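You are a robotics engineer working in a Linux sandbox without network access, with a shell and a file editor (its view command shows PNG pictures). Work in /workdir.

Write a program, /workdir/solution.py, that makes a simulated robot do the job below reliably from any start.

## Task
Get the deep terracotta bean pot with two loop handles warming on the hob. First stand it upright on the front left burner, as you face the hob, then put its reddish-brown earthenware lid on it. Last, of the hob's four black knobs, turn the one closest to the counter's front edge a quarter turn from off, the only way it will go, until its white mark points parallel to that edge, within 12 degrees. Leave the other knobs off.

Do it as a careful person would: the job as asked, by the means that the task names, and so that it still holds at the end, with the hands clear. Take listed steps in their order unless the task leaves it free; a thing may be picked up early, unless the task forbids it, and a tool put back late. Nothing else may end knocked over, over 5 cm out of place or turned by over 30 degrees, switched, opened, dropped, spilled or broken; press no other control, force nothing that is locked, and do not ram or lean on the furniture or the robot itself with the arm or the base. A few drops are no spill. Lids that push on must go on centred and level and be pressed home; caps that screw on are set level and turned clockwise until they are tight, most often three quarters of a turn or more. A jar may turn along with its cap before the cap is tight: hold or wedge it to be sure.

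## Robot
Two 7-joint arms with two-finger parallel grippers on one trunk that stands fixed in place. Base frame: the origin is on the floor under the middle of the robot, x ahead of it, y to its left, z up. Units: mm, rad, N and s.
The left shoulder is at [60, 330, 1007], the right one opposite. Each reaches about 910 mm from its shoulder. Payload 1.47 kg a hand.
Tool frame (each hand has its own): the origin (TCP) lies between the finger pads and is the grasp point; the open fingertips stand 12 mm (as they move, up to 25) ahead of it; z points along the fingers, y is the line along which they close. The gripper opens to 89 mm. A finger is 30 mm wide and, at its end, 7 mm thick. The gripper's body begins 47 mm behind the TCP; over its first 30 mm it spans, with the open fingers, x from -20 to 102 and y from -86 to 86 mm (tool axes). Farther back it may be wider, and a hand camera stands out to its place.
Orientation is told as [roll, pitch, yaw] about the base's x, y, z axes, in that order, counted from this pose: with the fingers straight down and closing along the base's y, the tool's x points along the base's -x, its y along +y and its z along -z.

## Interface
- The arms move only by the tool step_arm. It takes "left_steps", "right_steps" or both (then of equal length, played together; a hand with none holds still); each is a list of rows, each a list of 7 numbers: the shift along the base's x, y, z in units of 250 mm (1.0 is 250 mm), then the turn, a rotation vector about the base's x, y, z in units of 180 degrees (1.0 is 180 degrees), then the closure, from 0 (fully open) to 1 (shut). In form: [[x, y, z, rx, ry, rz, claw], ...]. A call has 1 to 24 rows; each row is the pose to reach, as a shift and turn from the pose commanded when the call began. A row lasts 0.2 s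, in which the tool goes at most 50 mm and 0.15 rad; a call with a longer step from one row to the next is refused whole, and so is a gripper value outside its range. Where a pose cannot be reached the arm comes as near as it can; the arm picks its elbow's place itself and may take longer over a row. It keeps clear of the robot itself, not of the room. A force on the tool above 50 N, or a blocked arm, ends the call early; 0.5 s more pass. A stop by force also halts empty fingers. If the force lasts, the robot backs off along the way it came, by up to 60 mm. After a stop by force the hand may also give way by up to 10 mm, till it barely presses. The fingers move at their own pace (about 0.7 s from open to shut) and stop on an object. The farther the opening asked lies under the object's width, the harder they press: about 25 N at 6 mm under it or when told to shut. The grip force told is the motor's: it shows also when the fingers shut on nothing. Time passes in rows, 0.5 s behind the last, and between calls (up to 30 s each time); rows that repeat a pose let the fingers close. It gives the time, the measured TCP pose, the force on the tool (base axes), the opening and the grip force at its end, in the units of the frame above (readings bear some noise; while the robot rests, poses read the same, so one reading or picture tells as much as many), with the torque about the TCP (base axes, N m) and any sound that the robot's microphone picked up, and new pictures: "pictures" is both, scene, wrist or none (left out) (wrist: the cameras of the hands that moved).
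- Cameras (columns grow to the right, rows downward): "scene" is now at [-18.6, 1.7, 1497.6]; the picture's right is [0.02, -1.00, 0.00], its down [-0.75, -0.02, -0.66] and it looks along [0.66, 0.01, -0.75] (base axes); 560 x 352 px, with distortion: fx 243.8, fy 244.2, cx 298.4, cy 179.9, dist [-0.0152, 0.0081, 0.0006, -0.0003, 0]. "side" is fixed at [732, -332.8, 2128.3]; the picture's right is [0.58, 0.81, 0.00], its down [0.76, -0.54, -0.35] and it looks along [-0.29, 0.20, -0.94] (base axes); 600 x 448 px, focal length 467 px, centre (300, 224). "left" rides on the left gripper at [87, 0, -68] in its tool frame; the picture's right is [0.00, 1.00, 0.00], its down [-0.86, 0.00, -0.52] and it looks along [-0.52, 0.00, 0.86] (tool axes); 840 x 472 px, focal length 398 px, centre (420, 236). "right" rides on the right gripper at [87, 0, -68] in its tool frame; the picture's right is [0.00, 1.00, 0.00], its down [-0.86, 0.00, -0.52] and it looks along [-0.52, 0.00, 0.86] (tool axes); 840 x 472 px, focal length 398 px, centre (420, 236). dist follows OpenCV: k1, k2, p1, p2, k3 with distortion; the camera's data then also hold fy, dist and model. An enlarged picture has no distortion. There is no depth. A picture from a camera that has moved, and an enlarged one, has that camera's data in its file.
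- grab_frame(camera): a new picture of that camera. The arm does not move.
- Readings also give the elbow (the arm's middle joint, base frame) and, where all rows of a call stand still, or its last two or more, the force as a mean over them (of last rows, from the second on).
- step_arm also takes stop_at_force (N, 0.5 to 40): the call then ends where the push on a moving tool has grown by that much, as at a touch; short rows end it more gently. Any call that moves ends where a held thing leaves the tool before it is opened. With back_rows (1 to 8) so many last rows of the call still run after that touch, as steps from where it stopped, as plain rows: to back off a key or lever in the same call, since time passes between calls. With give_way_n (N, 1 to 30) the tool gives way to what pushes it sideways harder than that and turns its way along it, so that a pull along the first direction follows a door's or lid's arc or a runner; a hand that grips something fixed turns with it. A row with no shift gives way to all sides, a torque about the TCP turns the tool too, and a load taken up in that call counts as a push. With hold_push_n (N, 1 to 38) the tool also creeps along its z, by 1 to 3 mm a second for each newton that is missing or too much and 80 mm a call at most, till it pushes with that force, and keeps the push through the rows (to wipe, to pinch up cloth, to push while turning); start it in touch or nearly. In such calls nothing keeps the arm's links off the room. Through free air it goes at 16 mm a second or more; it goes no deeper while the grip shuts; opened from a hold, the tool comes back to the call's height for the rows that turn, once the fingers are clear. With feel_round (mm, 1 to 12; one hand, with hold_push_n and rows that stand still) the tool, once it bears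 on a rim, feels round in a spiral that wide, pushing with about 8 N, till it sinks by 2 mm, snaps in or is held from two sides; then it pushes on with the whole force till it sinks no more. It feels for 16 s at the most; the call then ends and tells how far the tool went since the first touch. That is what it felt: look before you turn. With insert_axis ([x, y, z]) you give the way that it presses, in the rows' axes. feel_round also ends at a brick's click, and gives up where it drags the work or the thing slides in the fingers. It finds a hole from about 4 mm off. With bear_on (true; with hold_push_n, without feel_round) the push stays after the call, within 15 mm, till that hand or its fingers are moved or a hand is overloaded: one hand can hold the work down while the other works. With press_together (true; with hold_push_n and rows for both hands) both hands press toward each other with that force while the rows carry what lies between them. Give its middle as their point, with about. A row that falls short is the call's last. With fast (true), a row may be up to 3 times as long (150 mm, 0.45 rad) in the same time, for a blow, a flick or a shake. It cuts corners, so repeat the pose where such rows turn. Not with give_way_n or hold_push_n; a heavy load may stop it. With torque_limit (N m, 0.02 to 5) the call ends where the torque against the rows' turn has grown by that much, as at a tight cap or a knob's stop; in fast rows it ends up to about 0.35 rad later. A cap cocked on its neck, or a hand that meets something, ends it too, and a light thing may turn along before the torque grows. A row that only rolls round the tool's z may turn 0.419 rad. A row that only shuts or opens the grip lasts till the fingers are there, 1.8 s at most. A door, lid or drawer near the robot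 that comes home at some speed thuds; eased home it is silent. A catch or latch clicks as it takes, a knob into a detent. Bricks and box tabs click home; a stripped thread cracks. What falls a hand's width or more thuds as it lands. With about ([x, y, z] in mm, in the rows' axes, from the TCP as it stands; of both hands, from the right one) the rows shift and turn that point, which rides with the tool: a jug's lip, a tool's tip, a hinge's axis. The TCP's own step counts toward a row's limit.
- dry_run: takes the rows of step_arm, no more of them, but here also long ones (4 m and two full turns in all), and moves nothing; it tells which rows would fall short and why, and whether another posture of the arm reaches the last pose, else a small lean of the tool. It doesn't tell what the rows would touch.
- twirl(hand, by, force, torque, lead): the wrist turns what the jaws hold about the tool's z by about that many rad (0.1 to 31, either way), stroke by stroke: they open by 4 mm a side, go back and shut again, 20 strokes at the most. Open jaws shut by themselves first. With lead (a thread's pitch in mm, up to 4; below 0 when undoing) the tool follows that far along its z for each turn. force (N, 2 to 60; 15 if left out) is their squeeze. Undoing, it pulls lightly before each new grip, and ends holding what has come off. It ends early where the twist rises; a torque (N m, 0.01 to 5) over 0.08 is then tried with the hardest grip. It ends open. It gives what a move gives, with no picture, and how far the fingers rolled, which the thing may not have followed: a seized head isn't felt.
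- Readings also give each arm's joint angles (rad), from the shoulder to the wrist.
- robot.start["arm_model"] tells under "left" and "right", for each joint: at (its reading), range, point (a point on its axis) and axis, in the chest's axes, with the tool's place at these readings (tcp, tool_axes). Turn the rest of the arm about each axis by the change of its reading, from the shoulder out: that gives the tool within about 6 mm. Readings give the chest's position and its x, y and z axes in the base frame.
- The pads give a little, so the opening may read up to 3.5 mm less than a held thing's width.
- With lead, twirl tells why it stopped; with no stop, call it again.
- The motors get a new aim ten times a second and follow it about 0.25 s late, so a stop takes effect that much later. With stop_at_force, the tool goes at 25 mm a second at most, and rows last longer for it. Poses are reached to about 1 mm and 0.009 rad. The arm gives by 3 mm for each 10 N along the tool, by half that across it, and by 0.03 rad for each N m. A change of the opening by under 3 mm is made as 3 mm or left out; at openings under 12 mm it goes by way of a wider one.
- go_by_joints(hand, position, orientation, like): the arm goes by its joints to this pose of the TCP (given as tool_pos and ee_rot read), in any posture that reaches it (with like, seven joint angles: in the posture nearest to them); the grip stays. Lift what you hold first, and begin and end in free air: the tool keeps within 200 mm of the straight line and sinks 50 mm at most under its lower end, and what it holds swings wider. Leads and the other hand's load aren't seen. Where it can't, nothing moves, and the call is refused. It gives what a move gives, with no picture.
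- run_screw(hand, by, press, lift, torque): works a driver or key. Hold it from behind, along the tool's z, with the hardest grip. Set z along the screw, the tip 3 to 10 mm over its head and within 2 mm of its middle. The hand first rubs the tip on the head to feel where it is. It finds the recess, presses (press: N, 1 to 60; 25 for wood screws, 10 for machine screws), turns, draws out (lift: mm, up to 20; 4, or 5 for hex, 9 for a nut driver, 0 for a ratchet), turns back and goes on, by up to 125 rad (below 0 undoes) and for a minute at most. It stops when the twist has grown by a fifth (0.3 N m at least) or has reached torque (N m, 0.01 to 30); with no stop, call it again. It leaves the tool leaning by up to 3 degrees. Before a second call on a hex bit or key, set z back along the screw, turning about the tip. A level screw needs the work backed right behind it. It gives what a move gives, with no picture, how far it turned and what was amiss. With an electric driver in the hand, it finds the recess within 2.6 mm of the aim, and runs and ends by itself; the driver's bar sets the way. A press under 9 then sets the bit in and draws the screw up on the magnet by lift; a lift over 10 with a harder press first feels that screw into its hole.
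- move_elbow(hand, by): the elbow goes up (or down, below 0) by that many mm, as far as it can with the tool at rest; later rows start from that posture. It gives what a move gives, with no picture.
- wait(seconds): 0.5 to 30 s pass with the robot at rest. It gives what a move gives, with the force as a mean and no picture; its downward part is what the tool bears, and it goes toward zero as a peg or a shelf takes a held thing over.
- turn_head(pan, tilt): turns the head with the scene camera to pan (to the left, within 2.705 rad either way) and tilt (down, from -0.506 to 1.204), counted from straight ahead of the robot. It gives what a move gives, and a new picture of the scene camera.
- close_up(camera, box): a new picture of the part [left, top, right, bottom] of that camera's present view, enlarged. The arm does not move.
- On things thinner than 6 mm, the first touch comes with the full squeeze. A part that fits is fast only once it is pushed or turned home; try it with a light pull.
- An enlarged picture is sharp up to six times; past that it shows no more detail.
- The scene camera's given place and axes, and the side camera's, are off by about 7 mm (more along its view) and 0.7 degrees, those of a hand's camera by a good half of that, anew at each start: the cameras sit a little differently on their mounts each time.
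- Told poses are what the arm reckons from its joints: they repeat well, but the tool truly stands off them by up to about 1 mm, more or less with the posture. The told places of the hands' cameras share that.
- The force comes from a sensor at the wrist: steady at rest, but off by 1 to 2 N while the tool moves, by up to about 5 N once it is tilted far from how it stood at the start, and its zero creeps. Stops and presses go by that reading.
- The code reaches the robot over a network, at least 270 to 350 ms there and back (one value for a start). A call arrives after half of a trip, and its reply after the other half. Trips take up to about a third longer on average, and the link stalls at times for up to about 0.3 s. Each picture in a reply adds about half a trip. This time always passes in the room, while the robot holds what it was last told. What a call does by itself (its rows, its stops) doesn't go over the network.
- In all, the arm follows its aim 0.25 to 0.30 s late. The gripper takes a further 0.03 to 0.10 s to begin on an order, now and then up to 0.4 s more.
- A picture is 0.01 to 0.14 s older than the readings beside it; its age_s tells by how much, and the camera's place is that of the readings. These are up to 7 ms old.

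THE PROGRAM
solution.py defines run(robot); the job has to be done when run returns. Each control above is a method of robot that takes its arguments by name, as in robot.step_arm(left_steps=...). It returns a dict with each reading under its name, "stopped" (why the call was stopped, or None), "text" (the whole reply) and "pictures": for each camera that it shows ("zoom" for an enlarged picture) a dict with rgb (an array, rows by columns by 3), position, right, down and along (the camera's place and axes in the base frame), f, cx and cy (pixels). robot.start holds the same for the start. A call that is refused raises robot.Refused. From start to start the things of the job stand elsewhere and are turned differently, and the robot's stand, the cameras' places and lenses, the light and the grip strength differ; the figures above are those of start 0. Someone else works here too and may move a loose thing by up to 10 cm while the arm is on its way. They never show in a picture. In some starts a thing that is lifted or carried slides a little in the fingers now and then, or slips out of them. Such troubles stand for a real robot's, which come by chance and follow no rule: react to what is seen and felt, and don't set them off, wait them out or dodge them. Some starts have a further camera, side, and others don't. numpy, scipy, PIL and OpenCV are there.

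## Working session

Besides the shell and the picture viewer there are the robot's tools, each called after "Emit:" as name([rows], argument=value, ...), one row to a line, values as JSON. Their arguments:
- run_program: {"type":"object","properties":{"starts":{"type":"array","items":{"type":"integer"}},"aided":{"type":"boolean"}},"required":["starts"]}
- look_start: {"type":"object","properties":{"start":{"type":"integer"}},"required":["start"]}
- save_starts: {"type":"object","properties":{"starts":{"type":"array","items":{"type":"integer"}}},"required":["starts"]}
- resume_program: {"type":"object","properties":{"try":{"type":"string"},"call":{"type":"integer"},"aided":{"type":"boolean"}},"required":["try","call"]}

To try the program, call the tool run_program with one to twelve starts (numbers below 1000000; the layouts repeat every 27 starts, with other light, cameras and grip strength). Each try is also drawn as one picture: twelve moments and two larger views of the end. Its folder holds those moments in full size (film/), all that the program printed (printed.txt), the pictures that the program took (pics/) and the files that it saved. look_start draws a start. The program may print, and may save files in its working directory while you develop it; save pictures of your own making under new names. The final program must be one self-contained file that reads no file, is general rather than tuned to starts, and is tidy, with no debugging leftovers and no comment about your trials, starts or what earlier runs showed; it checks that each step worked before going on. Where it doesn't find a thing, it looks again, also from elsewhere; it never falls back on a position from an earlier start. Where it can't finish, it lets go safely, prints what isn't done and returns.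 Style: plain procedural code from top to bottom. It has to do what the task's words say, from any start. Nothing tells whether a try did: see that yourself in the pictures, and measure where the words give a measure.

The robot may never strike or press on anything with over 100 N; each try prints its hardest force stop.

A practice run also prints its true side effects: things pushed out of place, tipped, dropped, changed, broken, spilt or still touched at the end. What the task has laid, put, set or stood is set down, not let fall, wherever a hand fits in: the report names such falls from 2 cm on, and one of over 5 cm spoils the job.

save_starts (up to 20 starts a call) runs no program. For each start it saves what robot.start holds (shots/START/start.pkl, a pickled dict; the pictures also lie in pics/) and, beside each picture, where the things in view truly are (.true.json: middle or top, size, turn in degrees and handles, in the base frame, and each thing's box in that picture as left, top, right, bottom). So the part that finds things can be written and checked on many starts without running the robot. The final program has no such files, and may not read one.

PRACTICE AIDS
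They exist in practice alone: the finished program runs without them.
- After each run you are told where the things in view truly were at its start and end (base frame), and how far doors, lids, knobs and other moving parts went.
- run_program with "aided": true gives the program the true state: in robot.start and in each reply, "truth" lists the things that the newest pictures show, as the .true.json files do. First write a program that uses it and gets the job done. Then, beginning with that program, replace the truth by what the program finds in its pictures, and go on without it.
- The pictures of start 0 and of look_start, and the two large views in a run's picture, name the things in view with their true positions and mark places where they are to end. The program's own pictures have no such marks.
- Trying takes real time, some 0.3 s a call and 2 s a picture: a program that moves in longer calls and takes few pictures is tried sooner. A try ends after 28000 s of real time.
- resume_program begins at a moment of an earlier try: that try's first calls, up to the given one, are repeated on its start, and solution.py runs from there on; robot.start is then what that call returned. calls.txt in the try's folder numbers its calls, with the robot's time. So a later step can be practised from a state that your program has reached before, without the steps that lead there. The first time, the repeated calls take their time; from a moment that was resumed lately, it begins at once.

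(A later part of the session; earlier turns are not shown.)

View /workdir/runs/009_start11/film.png

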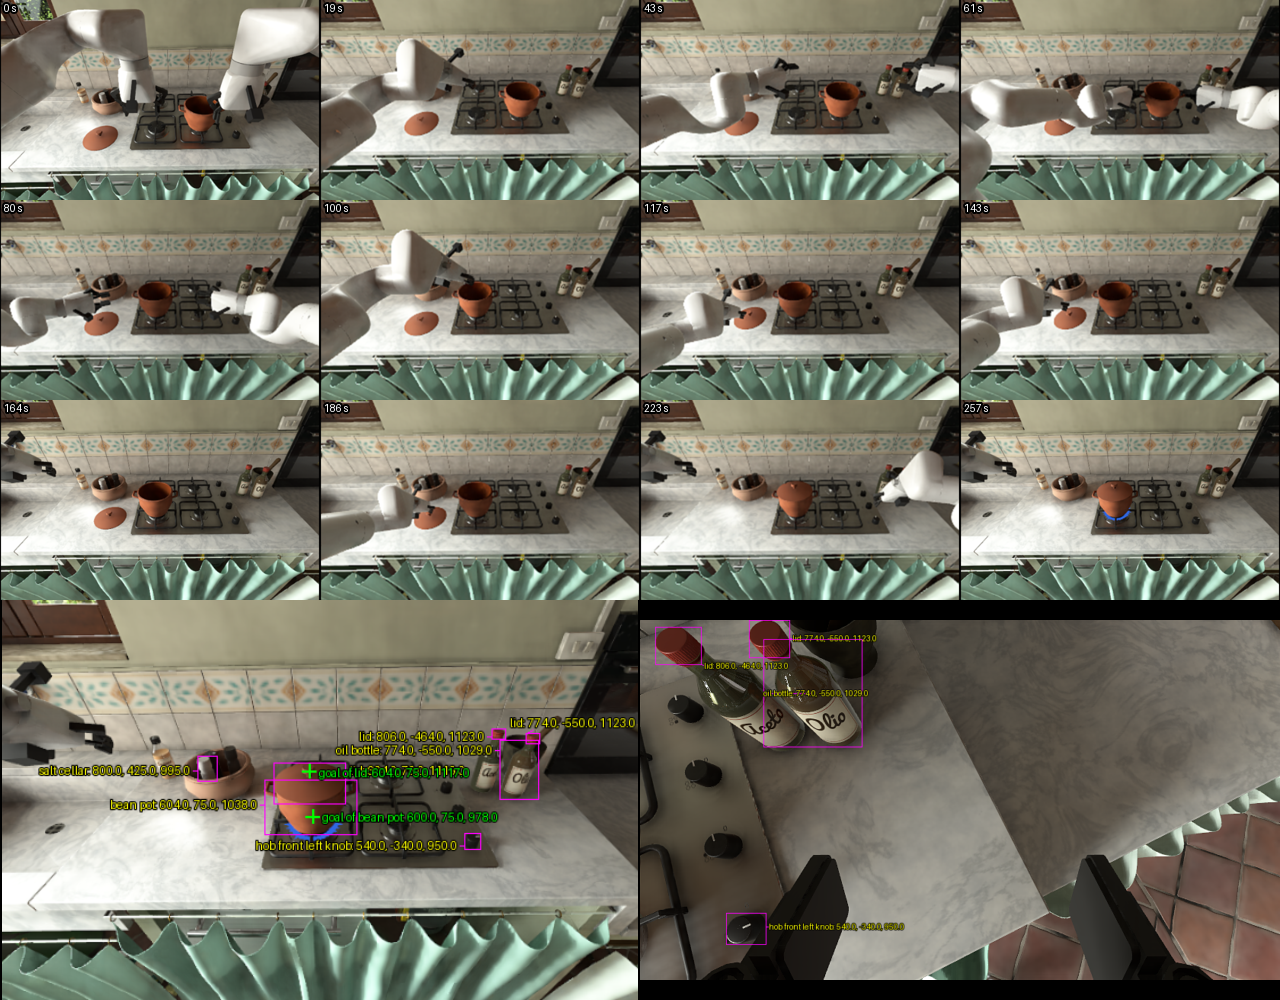

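```bash
cd /workdir && cat dev/main.py && cat dev/mk.sh && cat dev/wrap.py
```

```text
"""Stand the bean pot on the front left burner, put its lid on and turn the front knob a quarter turn.

Things are found by matching the outlines of simple solid models to edges in the pictures: roughly with
the head camera, then exactly with a hand camera. Poses are 4 x 4 matrices in the base frame, lengths
are in mm and angles in degrees.
"""
import cv2
import numpy as np
from scipy import ndimage
from scipy.spatial.transform import Rotation


# ---------------------------------------------------------------- geometry

def unit(vectors):
    return vectors / np.linalg.norm(vectors, axis=-1, keepdims=True)


def shifted(x=0.0, y=0.0, z=0.0):
    pose = np.eye(4)
    pose[:3, 3] = x, y, z
    return pose


def turned(axes, angles):
    pose = np.eye(4)
    pose[:3, :3] = Rotation.from_euler(axes, angles, degrees=True).as_matrix()
    return pose


def place(pose):
    return pose[:3, 3]


def placed(pose, points):
    return points @ pose[:3, :3].T + place(pose)


def distance(pose, other):
    return np.linalg.norm(place(pose) - place(other))


def offset(pose, other):
    """The level part of the way from one pose to another."""
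    return (place(other) - place(pose))[:2]


def pointing(heading, lean):
    """Tool orientation with the fingers leaning from straight down toward a heading, camera in front."""
    return turned("ZYX", [heading, -lean, 180])


def grid(*axes):
    return np.stack(np.meshgrid(*axes), axis=-1).reshape(-1, len(axes)).astype(float)


def lathe(*rings):
    """Corners of a round solid given by (radius, height) pairs."""
    angle, index = grid(np.radians(np.arange(0, 360, 7.5)), range(len(rings))).T
    radius, height = np.array(rings)[index.astype(int)].T
    return np.column_stack([radius * np.cos(angle), radius * np.sin(angle), height])


def wire(radius, *bends):
    """Corners of the straight pieces of a bent rod."""
    ball = radius * unit(np.delete(grid((-1, 0, 1), (-1, 0, 1), (-1, 0, 1)), 13, axis=0))
    return [np.vstack([ball + start, ball + end]) for start, end in zip(bends, bends[1:])]


# ---------------------------------------------------------------- the things and the robot

POT_HEIGHT = 120
HANDLE = [(-21.5, 84, 98), (-21.5, 102, 102), (-15, 108, 103.3), (15, 108, 103.3), (21.5, 102, 102), (21.5, 84, 98)]
GRATE_SIDE = wire(4.8, (102, -85, -30), (102, 85, -30)) + [grid((50, 106), (-2, 2), (-12, 0))]
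GRATE = [placed(turned("z", angle), part) for angle in (0, 90, 180, 270) for part in GRATE_SIDE]
FRONT_KNOB = shifted(-60, -415, -14)
KNOB_WIDTH, KNOB_OPENING = 35, 66

# A model is a list of convex parts that stand out from their background in one layer of a picture.
# The hob's origin is the top of its front left burner; the pot's and the lid's is the middle of the foot.
# "hover" is how high over it a hand looks from, "width" how thick it is where it is gripped.
HOB = {"name": "hob", "layer": "dark", "solid": False, "hover": 230, "yaws": range(-9, 10),
       "parts": [grid((-132, 372), (-456, 116), (-48, -40))]
       + [part + burner for burner in grid((0, 249), (0, -234), 0) for part in GRATE]
       + [placed(shifted(120 * n) @ FRONT_KNOB, lathe((15.5, -32), (15.5, 0))) for n in range(4)]}
POT = {"name": "pot", "layer": "red", "solid": True, "hover": 240, "yaws": range(-90, 90, 4),
       "width": 10, "opening": 40, "pace": 15,
       "parts": [lathe((60, 0), (65, 6), (84.7, 60), (84.7, 114)), lathe((85, 114), (87.5, 117), (85, 121))]
       + wire(4.6, *HANDLE) + wire(4.6, *np.multiply(HANDLE, (1, -1, 1)))}
LID = {"name": "lid", "layer": "red", "solid": True, "hover": 240, "yaws": [0],
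       "width": 31, "opening": 54, "pace": 25,
       "parts": [lathe((87, 0), (87, 3), (10, 16))]}
LID_KNOB = {"layer": "smooth", "solid": True, "parts": [lathe((12.5, 42))]}
FINGERS = {"layer": "dark", "solid": True,
           "parts": [grid((-15, 15), (side * 44.3, side * 51.5), (-15, 12)) for side in (-1, 1)]}

# Which of x, y, z, roll, pitch and yaw a fit may change.
SHIFT, UPRIGHT = np.array([[1, 1, 1, 0, 0, 0], [1, 1, 1, 0, 0, 1]])

HANDS = {"right": -1, "left": 1}
FINGERS_DOWN = turned("y", 180)
CLEAR_HEIGHT = 1215
STAND_OFF = 120
FULL_OPENING = 89
LEFT_HAND_LIMIT = -120
LOOKOUTS = [("scene", 0), ("scene", 30), ("scene", -30), ("left", 20), ("left", -30), ("right", 0)]
SHOULDER = {hand: shifted(60, side * 330, 1007) for hand, side in HANDS.items()}
CAMERA_MOUNT = shifted(87, 0, -68) @ turned("YZ", [-31.2, 90])
PARKED = {"left": shifted(470, 470, 1270) @ pointing(10, 45), "right": shifted(470, -620, 1270) @ pointing(-25, 45)}
FORWARD_POSTURE = [0, -0.5, 0, 1.8, 0, 1.3, 0]
SIDEWAYS_POSTURE = [0.1, -0.2, 0, 2.1, 2.0, 0.9, 2.3]

# Tool poses in the frame of the thing that is gripped.
HANDLE_GRIP = {hand: shifted(2, side * 111.5, 103.5) @ turned("x", side * 12) @ pointing(-side * 58, 90)
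               @ turned("z", side * 90) @ shifted(z=-16) for hand, side in HANDS.items()}
LID_GRIP = shifted(-4, 0, 45) @ pointing(0, 38)
KNOB_GRIP = shifted(z=4) @ pointing(45, 0)


# ---------------------------------------------------------------- seeing

def prepare(raw):
    """A picture without distortion, with its camera's pose and the layers that models are matched in."""
    rgb = raw["rgb"].astype(np.float32)
    if "dist" in raw:
        lens, plain = (np.array([[raw["f"], 0, raw["cx"]], [0, raw[fy], raw["cy"]], [0, 0, 1]]) for fy in ("fy", "f"))
        rgb = cv2.undistort(rgb, lens, np.array(raw["dist"]), None, plain)
    rgb = cv2.GaussianBlur(rgb, (0, 0), 0.8)
    dark = -np.log(rgb.mean(axis=2) + 25)
    camera = shifted(*raw["position"])
    camera[:3, :3] = np.column_stack([raw["right"], raw["down"], raw["along"]])
    return {"camera": camera, "f": raw["f"], "centre": np.array([raw["cx"], raw["cy"]]) - 0.5,
            "red": np.log((rgb[..., 0] + 12) / (rgb[..., 1] + 12)), "dark": dark,
            "smooth": -0.4 * np.log(ndimage.gaussian_gradient_magnitude(dark, 1.0) + 0.005)}


def project(pic, points):
    seen = (points - place(pic["camera"])) @ pic["camera"][:3, :3]
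    return pic["centre"] + pic["f"] * seen[..., :2] / np.maximum(seen[..., 2:], 1.0)


def sample(pic, layer, points):
    pixels = project(pic, points)
    return ndimage.map_coordinates(pic[layer], [pixels[..., 1], pixels[..., 0]], order=1, cval=np.nan)


def silhouette(pic, thing, pose, but=None):
    """Mask of the pixels that a thing covers, leaving out one part if asked."""
    mask = np.zeros(pic["dark"].shape, np.uint8)
    for part in thing["parts"]:
        if part is not but:
            cv2.fillConvexPoly(mask, cv2.convexHull(project(pic, placed(pose, part)).round().astype(np.int32)), 1)
    return mask


def outline(pic, thing, pose):
    """Points along a thing's outline as a camera sees it, and the outward direction at each."""
    points, normals = [], []
    for part in thing["parts"]:
        corners = placed(pose, part)
        hull = cv2.convexHull(project(pic, corners).astype(np.float32), returnPoints=False)[:, 0]
        loop = corners[np.append(hull, hull[0])]
        sides = np.diff(loop, axis=0)
        length = np.append(0, np.cumsum(np.linalg.norm(sides, axis=1)))
        along = np.arange(0.5, length[-1], 2.5)
        spots = np.column_stack([np.interp(along, length, column) for column in loop.T])
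        out = unit(np.cross(sides[np.searchsorted(length, along) - 1], spots - place(pic["camera"])))
        shown = np.ones(len(spots), bool)
        if thing["solid"]:
            others = dict(pic, mask=silhouette(pic, thing, pose, but=part).astype(float))
            shown = ~(sample(others, "mask", spots + out) > 0.5)
        points.append(spots[shown])
        normals.append(out[shown])
    return np.vstack(points), np.vstack(normals)


def votes(pic, thing, pose, shifts, gap):
    """The mean contrast across a thing's outline for each of many shifts of its pose."""
    points, normals = outline(pic, thing, pose)
    chosen = np.linspace(0, len(points) - 1, 30 * int(np.sqrt(len(thing["parts"]) + 3))).astype(int)
    total = np.zeros(len(shifts))
    for point, normal in zip(points[chosen], normals[chosen]):
        inner, outer = (sample(pic, thing["layer"], shifts + point + side * normal) for side in (-gap, gap))
        total += np.clip(np.nan_to_num(inner - outer), -0.5, 0.5)
    return total / len(chosen)


def search(pic, things, middle, reach, step, yaws=(0,)):
    """The pose within reach of the middle at which the outlines of the things have the most contrast."""
    shifts = grid(*(np.arange(-(far // step), far // step + 1) * step for far in reach))
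    poses = [middle @ turned("z", yaw) for yaw in yaws]
    scores = np.array([sum(votes(pic, thing, pose, shifts, step) for thing in things) for pose in poses])
    yaw, shift = np.unravel_index(scores.argmax(), scores.shape)
    return shifted(*shifts[shift]) @ poses[yaw]


def edges(pic, thing, pose, window):
    """For each visible outline point: how it moves with the pose, and the edge nearest to it."""
    points, normals = outline(pic, thing, pose)
    pixel = np.linalg.norm(points - place(pic["camera"]), axis=1, keepdims=True) / pic["f"]
    across = np.linspace(-window, window, 41)
    inner, outer = (sample(pic, thing["layer"], points[:, None] + (across + gap)[..., None] * normals[:, None])
                    for gap in (-1.5 * pixel, 1.5 * pixel))
    contrast = np.nan_to_num(inner - outer)
    best = np.argmax(contrast * (1 - 0.4 * (across / window) ** 2), axis=1)
    rows = np.column_stack([normals, np.cross(points - place(pose), normals) / 100,
                            across[best], contrast[np.arange(len(best)), best], pixel])
    return rows[np.isfinite(inner + outer)[:, 20]]


def fit(pics, thing, pose, freedom, window):
    """Pulls a pose onto the edges within a window. Returns it with the share of the outline that agrees."""
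    for window in np.geomspace(window, 2.5, 5):
        rows = np.vstack([edges(pic, thing, pose, window) for pic in pics])
        if len(rows) < 30:
            return pose, 0.0
        slope, (miss, contrast, pixel) = rows[:, :6] * freedom, rows[:, 6:].T
        change = np.zeros(6)
        for scale in window * np.array([1, 0.5, 0.3, 0.2, 0.15, 0.15]):
            weight = np.clip(contrast / 0.3, 0, 1) ** 2 / (1 + ((miss - slope @ change) / scale) ** 2) ** 2
            change = np.linalg.solve(slope.T @ (slope * weight[:, None]) + 0.05 * np.eye(6), slope.T @ (weight * miss))
        pose = shifted(*change[:3]) @ pose
        pose[:3, :3] = Rotation.from_rotvec(change[3:] / 100).as_matrix() @ pose[:3, :3]
    return pose, np.mean((contrast > 0.12) & (np.abs(miss - slope @ change) < 1 + pixel))


def mount_error(raws):
    """How far a hand camera sits off its told place, from where the open fingers show in its pictures."""
    pic = prepare(dict(raws[0], rgb=np.mean([raw["rgb"] for raw in raws], axis=0)))
    pic["camera"] = np.eye(4)
    told = np.linalg.inv(CAMERA_MOUNT)
    seen, agreed = fit([pic], FINGERS, search(pic, [FINGERS], told, (10, 10, 16), 1.0), SHIFT, 2.5)
    return shifted(*(place(told) - place(seen))) if agreed > 0.4 else np.eye(4)


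def mark_angle(pic, knob):
    """Which way a knob's white mark points, counterclockwise from the knob's x; None if no mark shows."""
    spots = grid(np.arange(-15, 15.1, 0.5), np.arange(-15, 15.1, 0.5), 0).reshape(61, 61, 3)
    radius = np.linalg.norm(spots, axis=2)
    light = -sample(pic, "dark", placed(knob, spots))
    black, white = np.median(light[radius < 12]), np.max(light[radius < 12])
    if not white - black > 0.4:
        return None
    patches, _ = ndimage.label((light > (black + white) / 2) & (radius < 15))
    mark = spots[patches == patches[light == white][0]][:, :2]
    _, (length, width), (direction, _) = np.linalg.svd(mark - mark.mean(axis=0), full_matrices=False)
    outward = direction @ mark.mean(axis=0)
    if length < 1.7 * width or abs(outward) < 6:
        return None
    return np.degrees(np.arctan2(*(outward * direction)[::-1]))


# ---------------------------------------------------------------- moving

def call(rig, control, **arguments):
    """Works one of the robot's controls and keeps the newest readings."""
    reply = getattr(rig["robot"], control)(**arguments)
    rig["now"].update(reply)
    return reply


def tool_pose(rig, hand):
    now = rig["now"]
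    return shifted(*now[hand + "_tool_pos"]) @ turned("xyz", np.degrees(now[hand + "_ee_rot"])) @ FINGERS_DOWN


def facing(hand, pose):
    """An upright pose at the same place, with its x pointing away from a hand's shoulder."""
    x, y = offset(SHOULDER[hand], pose)
    return shifted(*place(pose)) @ turned("z", np.degrees(np.arctan2(y, x)))


def move(rig, goals, opening=None, pace=45, **limits):
    """Moves hands straight to their goals, by pace mm a row at most. Tells whether they got there."""
    ways, count = {}, 1
    for hand, goal in goals.items():
        here = tool_pose(rig, hand)
        shift, turn = place(goal) - place(here), Rotation.from_matrix(goal[:3, :3] @ here[:3, :3].T).as_rotvec()
        ways[hand] = np.append(shift / 250, turn / np.pi)
        count = max(count, 1 + int(max(np.linalg.norm(shift), 320 * np.linalg.norm(turn)) / pace))
        if opening is not None:
            rig["closure"][hand] = 1 - opening / FULL_OPENING
    for done in range(0, count, 24):
        shares = np.arange(1, min(24, count - done) + 1) / count
        rows = {hand + "_steps": [(share * way).tolist() + [rig["closure"][hand]] for share in shares]
                for hand, way in ways.items()}
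        if call(rig, "step_arm", **rows, **limits)["stopped"]:
            return False
    return all(distance(tool_pose(rig, hand), goal) < 6 for hand, goal in goals.items())


def set_fingers(rig, hands, opening):
    rig["closure"].update(dict.fromkeys(hands, 1 - opening / FULL_OPENING))
    call(rig, "step_arm", **{hand + "_steps": [[0.0] * 6 + [rig["closure"][hand]]] for hand in hands})


def holding(rig, hand, width):
    return rig["closure"][hand] == 1 and abs(rig["now"][hand + "_gripper_width"] - width) < 5


def swing(rig, hand, goal, posture):
    """Takes an empty hand to a pose by its joints, which changes the arm's posture."""
    orientation = Rotation.from_matrix((goal @ FINGERS_DOWN)[:3, :3]).as_euler("xyz")
    call(rig, "go_by_joints", hand=hand, position=place(goal).tolist(), orientation=orientation.tolist(), like=posture)


def park(rig):
    """Takes both empty hands up and aside, clear of the things and of the head's view."""
    for hand, parked in PARKED.items():
        here = tool_pose(rig, hand)
        if distance(here, parked) > 10:
            move(rig, {hand: shifted(z=max(0, CLEAR_HEIGHT - place(here)[2])) @ here}, FULL_OPENING)
            swing(rig, hand, parked, FORWARD_POSTURE)


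# ---------------------------------------------------------------- finding

def look(rig, hand):
    """A hand camera's picture, corrected for how the camera sits on its mount."""
    raw = call(rig, "grab_frame", camera=hand)["pictures"][hand]
    if rig["now"][hand + "_gripper_width"] > FULL_OPENING - 1:
        rig["finger views"][hand].append(raw)
        rig["mount error"][hand] = mount_error(rig["finger views"][hand])
    pic = prepare(raw)
    return dict(pic, camera=pic["camera"] @ rig["mount error"][hand])


def lookout(rig, camera, direction):
    """A wide picture of the counter, by turning the head or by holding a hand up high."""
    park(rig)
    if camera == "scene":
        return prepare(call(rig, "turn_head", pan=np.radians(direction), tilt=0.68)["pictures"]["scene"])
    move(rig, {camera: shifted(430, HANDS[camera] * 200, 1320) @ pointing(direction, 65)})
    pic = look(rig, camera)
    park(rig)
    return pic


def find(rig, thing, middle, reach):
    """Spots a thing within reach of the middle and measures it from above with a hand, which stays there.

    Returns the thing's pose, the hand and its picture.
    """
    for camera, direction in LOOKOUTS:
        pic = lookout(rig, camera, direction)
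        pose, agreed = fit([pic], thing, search(pic, [thing], middle, reach, 9), SHIFT, 10)
        if agreed < 0.45:
            continue
        hand = "left" if place(pose)[1] > LEFT_HAND_LIMIT else "right"
        move(rig, {hand: facing(hand, pose) @ shifted(-90, 0, thing["hover"]) @ pointing(0, 45)})
        pic = look(rig, hand)
        pose = search(pic, [thing], search(pic, [thing], pose, (50, 50, 40), 5), (10, 10, 10), 3, thing["yaws"])
        pose, agreed = fit([pic], thing, pose, UPRIGHT, 6)
        if agreed > 0.45:
            return pose, hand, pic
    raise RuntimeError(f"the {thing['name']} was not found")


def lid_on_pot(pic, pot):
    """The lid's pose if it lies on the pot, else None: an open pot is far darker inside than at its rim."""
    rim = pot @ shifted(z=POT_HEIGHT)
    inside, edge = (sample(pic, "dark", placed(rim, lathe((radius, 0)))) for radius in (30, 83))
    if not np.nanpercentile(inside, 30) - np.nanmedian(edge) < 0.3:
        return None
    return search(pic, [LID, LID_KNOB], rim, (90, 90, 0), 2)


def read_knob(rig, hob):
    """Looks down on the front knob. Returns the pose of its top and the angle of its mark."""
    for x, y, z in ((-40, 0, 130), (-60, -30, 110), (-10, 20, 90)):
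        move(rig, {"right": hob @ FRONT_KNOB @ shifted(x, y, z) @ pointing(0, 25)}, FULL_OPENING)
        pic = look(rig, "right")
        seen, agreed = fit([pic], HOB, hob, UPRIGHT, 8)
        angle = mark_angle(pic, seen @ FRONT_KNOB)
        if agreed > 0.35 and angle is not None:
            return seen @ FRONT_KNOB, angle
    raise RuntimeError("the knob's white mark was not found")


# ---------------------------------------------------------------- handling

def grip(rig, thing, pose, grips):
    """Closes in on a thing in stages, following it by sight, and shuts the fingers.

    Returns its pose, or None if it has moved away, a hand met something or the fingers missed.
    """
    for back, slack in ((STAND_OFF, 10), (50, 8), (0, 5)):
        goals = {hand: pose @ at @ shifted(z=-back) for hand, at in grips.items()}
        arrived = move(rig, goals, thing["opening"], stop_at_force=5)
        seen, agreed = fit([look(rig, hand) for hand in grips], thing, pose, SHIFT, 12)
        if not arrived or agreed < 0.3 or distance(seen, pose) > slack:
            return None
        pose = seen
    set_fingers(rig, grips, 0)
    return pose if all(holding(rig, hand, thing["width"]) for hand in grips) else None


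def bring(rig, hands, pose, goal, **options):
    """Moves the hands so that what they hold goes from one pose to another."""
    change = goal @ np.linalg.inv(pose)
    return move(rig, {hand: change @ tool_pose(rig, hand) for hand in hands}, **options)


def carry(rig, thing, pose, hands, route, seat):
    """Carries a held thing along a route and lowers it onto its seat, checking the hold by feel and sight.

    If the way is barred, the thing is put back where it stood.
    """
    start, first = pose, list(hands)[0]
    in_hand = np.linalg.inv(tool_pose(rig, first)) @ pose
    for n, station in enumerate(route):
        arrived = bring(rig, hands, tool_pose(rig, first) @ in_hand, station, pace=thing["pace"])
        if not all(holding(rig, hand, thing["width"]) for hand in hands):
            return
        if not arrived:
            for passed in reversed(route[:n]):
                bring(rig, hands, tool_pose(rig, first) @ in_hand, passed, pace=thing["pace"])
            seat = start
            break
        seen, agreed = fit([look(rig, hand) for hand in hands], thing, station, SHIFT, 12)
        if agreed > 0.45:
            in_hand = np.linalg.inv(tool_pose(rig, first)) @ seen
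    for force in (4, 8):
        pose = tool_pose(rig, first) @ in_hand
        if place(pose)[2] > place(seat)[2] + 2.5:
            bring(rig, hands, pose, shifted(z=-6) @ seat, pace=2, stop_at_force=force)


def let_go(rig, hands, opening):
    """Opens the fingers and draws the hands back the way they point."""
    set_fingers(rig, hands, opening)
    move(rig, {hand: tool_pose(rig, hand) @ shifted(z=-STAND_OFF) for hand in hands}, pace=20)


def stand_pot(rig, hob, pot):
    """Lifts the pot just off the grate by both handles and stands it on the front left burner."""
    move(rig, {hand: shifted(470, place(pot)[1] + side * 290, 1270) @ pointing(0, 45) for hand, side in HANDS.items()})
    for hand, at in HANDLE_GRIP.items():
        swing(rig, hand, shifted(z=110) @ pot @ at @ shifted(z=-STAND_OFF), SIDEWAYS_POSTURE)
    held = grip(rig, POT, pot, HANDLE_GRIP)
    if held is not None:
        seat = shifted(*offset(held, hob)) @ held
        carry(rig, POT, held, HANDS, [shifted(z=13) @ held, shifted(z=13) @ seat, shifted(z=9) @ seat], seat)
    let_go(rig, HANDS, POT["opening"])


def put_lid(rig, hand, lid, pot):
    """Lifts the lid by its knob, over the height of the pot's rim, and lays it on the pot."""
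    held = grip(rig, LID, facing(hand, lid), {hand: LID_GRIP})
    if held is not None:
        seat = facing(hand, pot @ shifted(z=POT_HEIGHT))
        raised = shifted(z=place(seat)[2] + 30 - place(held)[2]) @ held
        carry(rig, LID, held, [hand], [shifted(z=15) @ held, raised, shifted(z=30) @ seat, shifted(z=12) @ seat], seat)
    let_go(rig, [hand], LID["opening"])


def turn_knob(rig, hob):
    """Turns the front knob until its mark is parallel to the counter's edge; the other way if it resists."""
    park(rig)
    target, torque = -90, 0.5
    knob, angle = read_knob(rig, hob)
    for _ in range(5):
        if abs(abs(angle) - 90) < 5:
            break
        if abs(angle) > 15:
            target = np.copysign(90, angle)
        at = knob @ turned("z", angle) @ KNOB_GRIP
        move(rig, {"right": shifted(z=50) @ at}, KNOB_OPENING)
        if move(rig, {"right": at}, stop_at_force=5):
            set_fingers(rig, ["right"], 0)
        if holding(rig, "right", KNOB_WIDTH):
            goal = tool_pose(rig, "right") @ turned("z", angle - target)
            if not move(rig, {"right": goal}, pace=22, torque_limit=torque):
                target, torque = -target, 1.2 * torque
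        let_go(rig, ["right"], KNOB_OPENING)
        knob, angle = read_knob(rig, hob)
    if abs(abs(angle) - 90) > 9:
        raise RuntimeError(f"the knob stays at {abs(angle):.0f} degrees from off")


# ---------------------------------------------------------------- the job

def run(robot):
    rig = {"robot": robot, "now": dict(robot.start), "closure": dict.fromkeys(HANDS, 0.0),
           "finger views": {hand: [robot.start["pictures"][hand]] for hand in HANDS},
           "mount error": dict.fromkeys(HANDS, np.eye(4))}
    steps = ["stand the pot on the front left burner", "put the lid on the pot", "turn the front knob"]
    done, knob_turned, trouble = 0, False, "too many attempts failed"
    try:
        park(rig)
        for hand in HANDS:
            look(rig, hand)
        hob, _, _ = find(rig, HOB, shifted(680, 0, 980), (220, 300, 110))

        # Each round looks at the pot afresh and does the first step that does not hold yet.
        for _ in range(12):
            pot, hand, pic = find(rig, POT, hob @ shifted(100, -150), (260, 400, 20))
            lid = lid_on_pot(pic, pot)
            if np.linalg.norm(offset(pot, hob)) > 10:
                done = 0
                stand_pot(rig, hob, pot)
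            elif lid is None or np.linalg.norm(offset(lid, pot)) > 7:
                done = 1
                if lid is None:
                    lid, hand, _ = find(rig, LID, hob @ shifted(50, 0, -20), (320, 700, 40))
                put_lid(rig, hand, lid, pot)
            elif not knob_turned:
                done = 2
                turn_knob(rig, hob)
                knob_turned = True
            else:
                done = 3
                break
    except (RuntimeError, robot.Refused) as error:
        trouble = str(error)
    if done < len(steps):
        print(f"Not done: {'; '.join(steps[done:])} ({trouble}).")
    try:
        park(rig)
    except robot.Refused as error:
        print(f"The hands are empty but not parked ({error}).")
#!/bin/bash
cd /workdir; cat dev/main.py "$@" > solution.py; python -c "import solution"


# ---- practice wrapper
import time as _t
_LOG=open('log.txt','w'); _K={}; _EV=[]
np.set_printoptions(precision=1,suppress=True,linewidth=200)
def _w(*a): print(*a,file=_LOG,flush=True)
_call,_fit,_run,_mark,_lop=call,fit,run,mark_angle,lid_on_pot
_N=[0]
def call(rig,control,**a):
    r=_call(rig,control,**a); _N[0]+=1; n=rig['now']
    for t in r.get('truth',[]) or []:
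        if t['name']=='lid' and t['size'][0]<100: continue
        if t['name'] in('lid','bean pot','hob front left ring','hob front left knob'): _K[t['name']]=t
    hs=[h for h in HANDS if h+'_steps' in a or a.get('hand')==h]
    s=' '.join(f"{h[0]} {n[h+'_tool_pos']} F{n[h+'_contact_force']} w{n[h+'_gripper_width']}"+(f" q{n[h+'_joint angles']}" if control=='go_by_joints' else '') for h in hs)
    if control in('grab_frame','turn_head'): s=' '.join(f"{k} {_K[k]['centre']} y{_K[k]['yaw']} t{_K[k]['tilt']}" for k in('bean pot','lid') if k in _K)
    short='short' in r['text']
    _w(_N[0],f"t={n['time_s']:.0f}",control,a.get('camera',''),s,r.get('stopped') or '',r.get('heard') or '',r['text'][:300] if short else '')
    if r.get('stopped') or short or r.get('heard'): _EV.append(f"#{_N[0]} {str(r.get('stopped') or '')[:45]} {r.get('heard') or ''} {'SHORT' if short else ''}")
    return r
def fit(pics,thing,pose,freedom,window):
    p,s=_fit(pics,thing,pose,freedom,window)
    if thing is FINGERS: _w('    fingers',place(p)-place(np.linalg.inv(CAMERA_MOUNT)),round(s,2)); return p,s
    k={'hob':'hob front left ring','pot':'bean pot','lid':'lid'}[thing['name']]; e=''
    if k in _K:
        t=_K[k]; e=place(p)-(np.array(t['top']) if 'top' in t else np.array(t['centre'])-[0,0,t['size'][2]/2])
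    _w('    fit',thing['name'],place(p),f'yaw {np.degrees(np.arctan2(p[1,0],p[0,0])):.1f} sup {s:.2f} moved {distance(p,pose):.1f} err',e)
    return p,s
def mark_angle(pic,knob):
    a=_mark(pic,knob); _w('    mark',a,place(knob),_K.get('hob front left knob',{}).get('now')); _EV.append(f'mark {a if a is None else round(a,1)}'); return a
def lid_on_pot(pic,pot):
    l=_lop(pic,pot); _w('    lid_on',None if l is None else offset(pot,l)); return l
def _named(name):
    f=globals()[name]
    def g(*a,**k):
        _w('==',name); _EV.append(name); return f(*a,**k)
    globals()[name]=g
for _n in('stand_pot','put_lid','turn_knob'): _named(_n)
def run(robot):
    t0=_t.time(); _run(robot); print(' | '.join(_EV),f'calls {_N[0]} real {_t.time()-t0:.0f}s')
```

```bash
cd /workdir && dev/mk.sh dev/wrap.py && ls runs && nproc
```

```text
003_start3
004_start4
005_start4
006_start4
007_start0
007_start1
007_start16
007_start2
007_start23
007_start9
008_start0
008_start2
009_start10
009_start11
009_start5
009_start6
009_start7
009_start8
2
```

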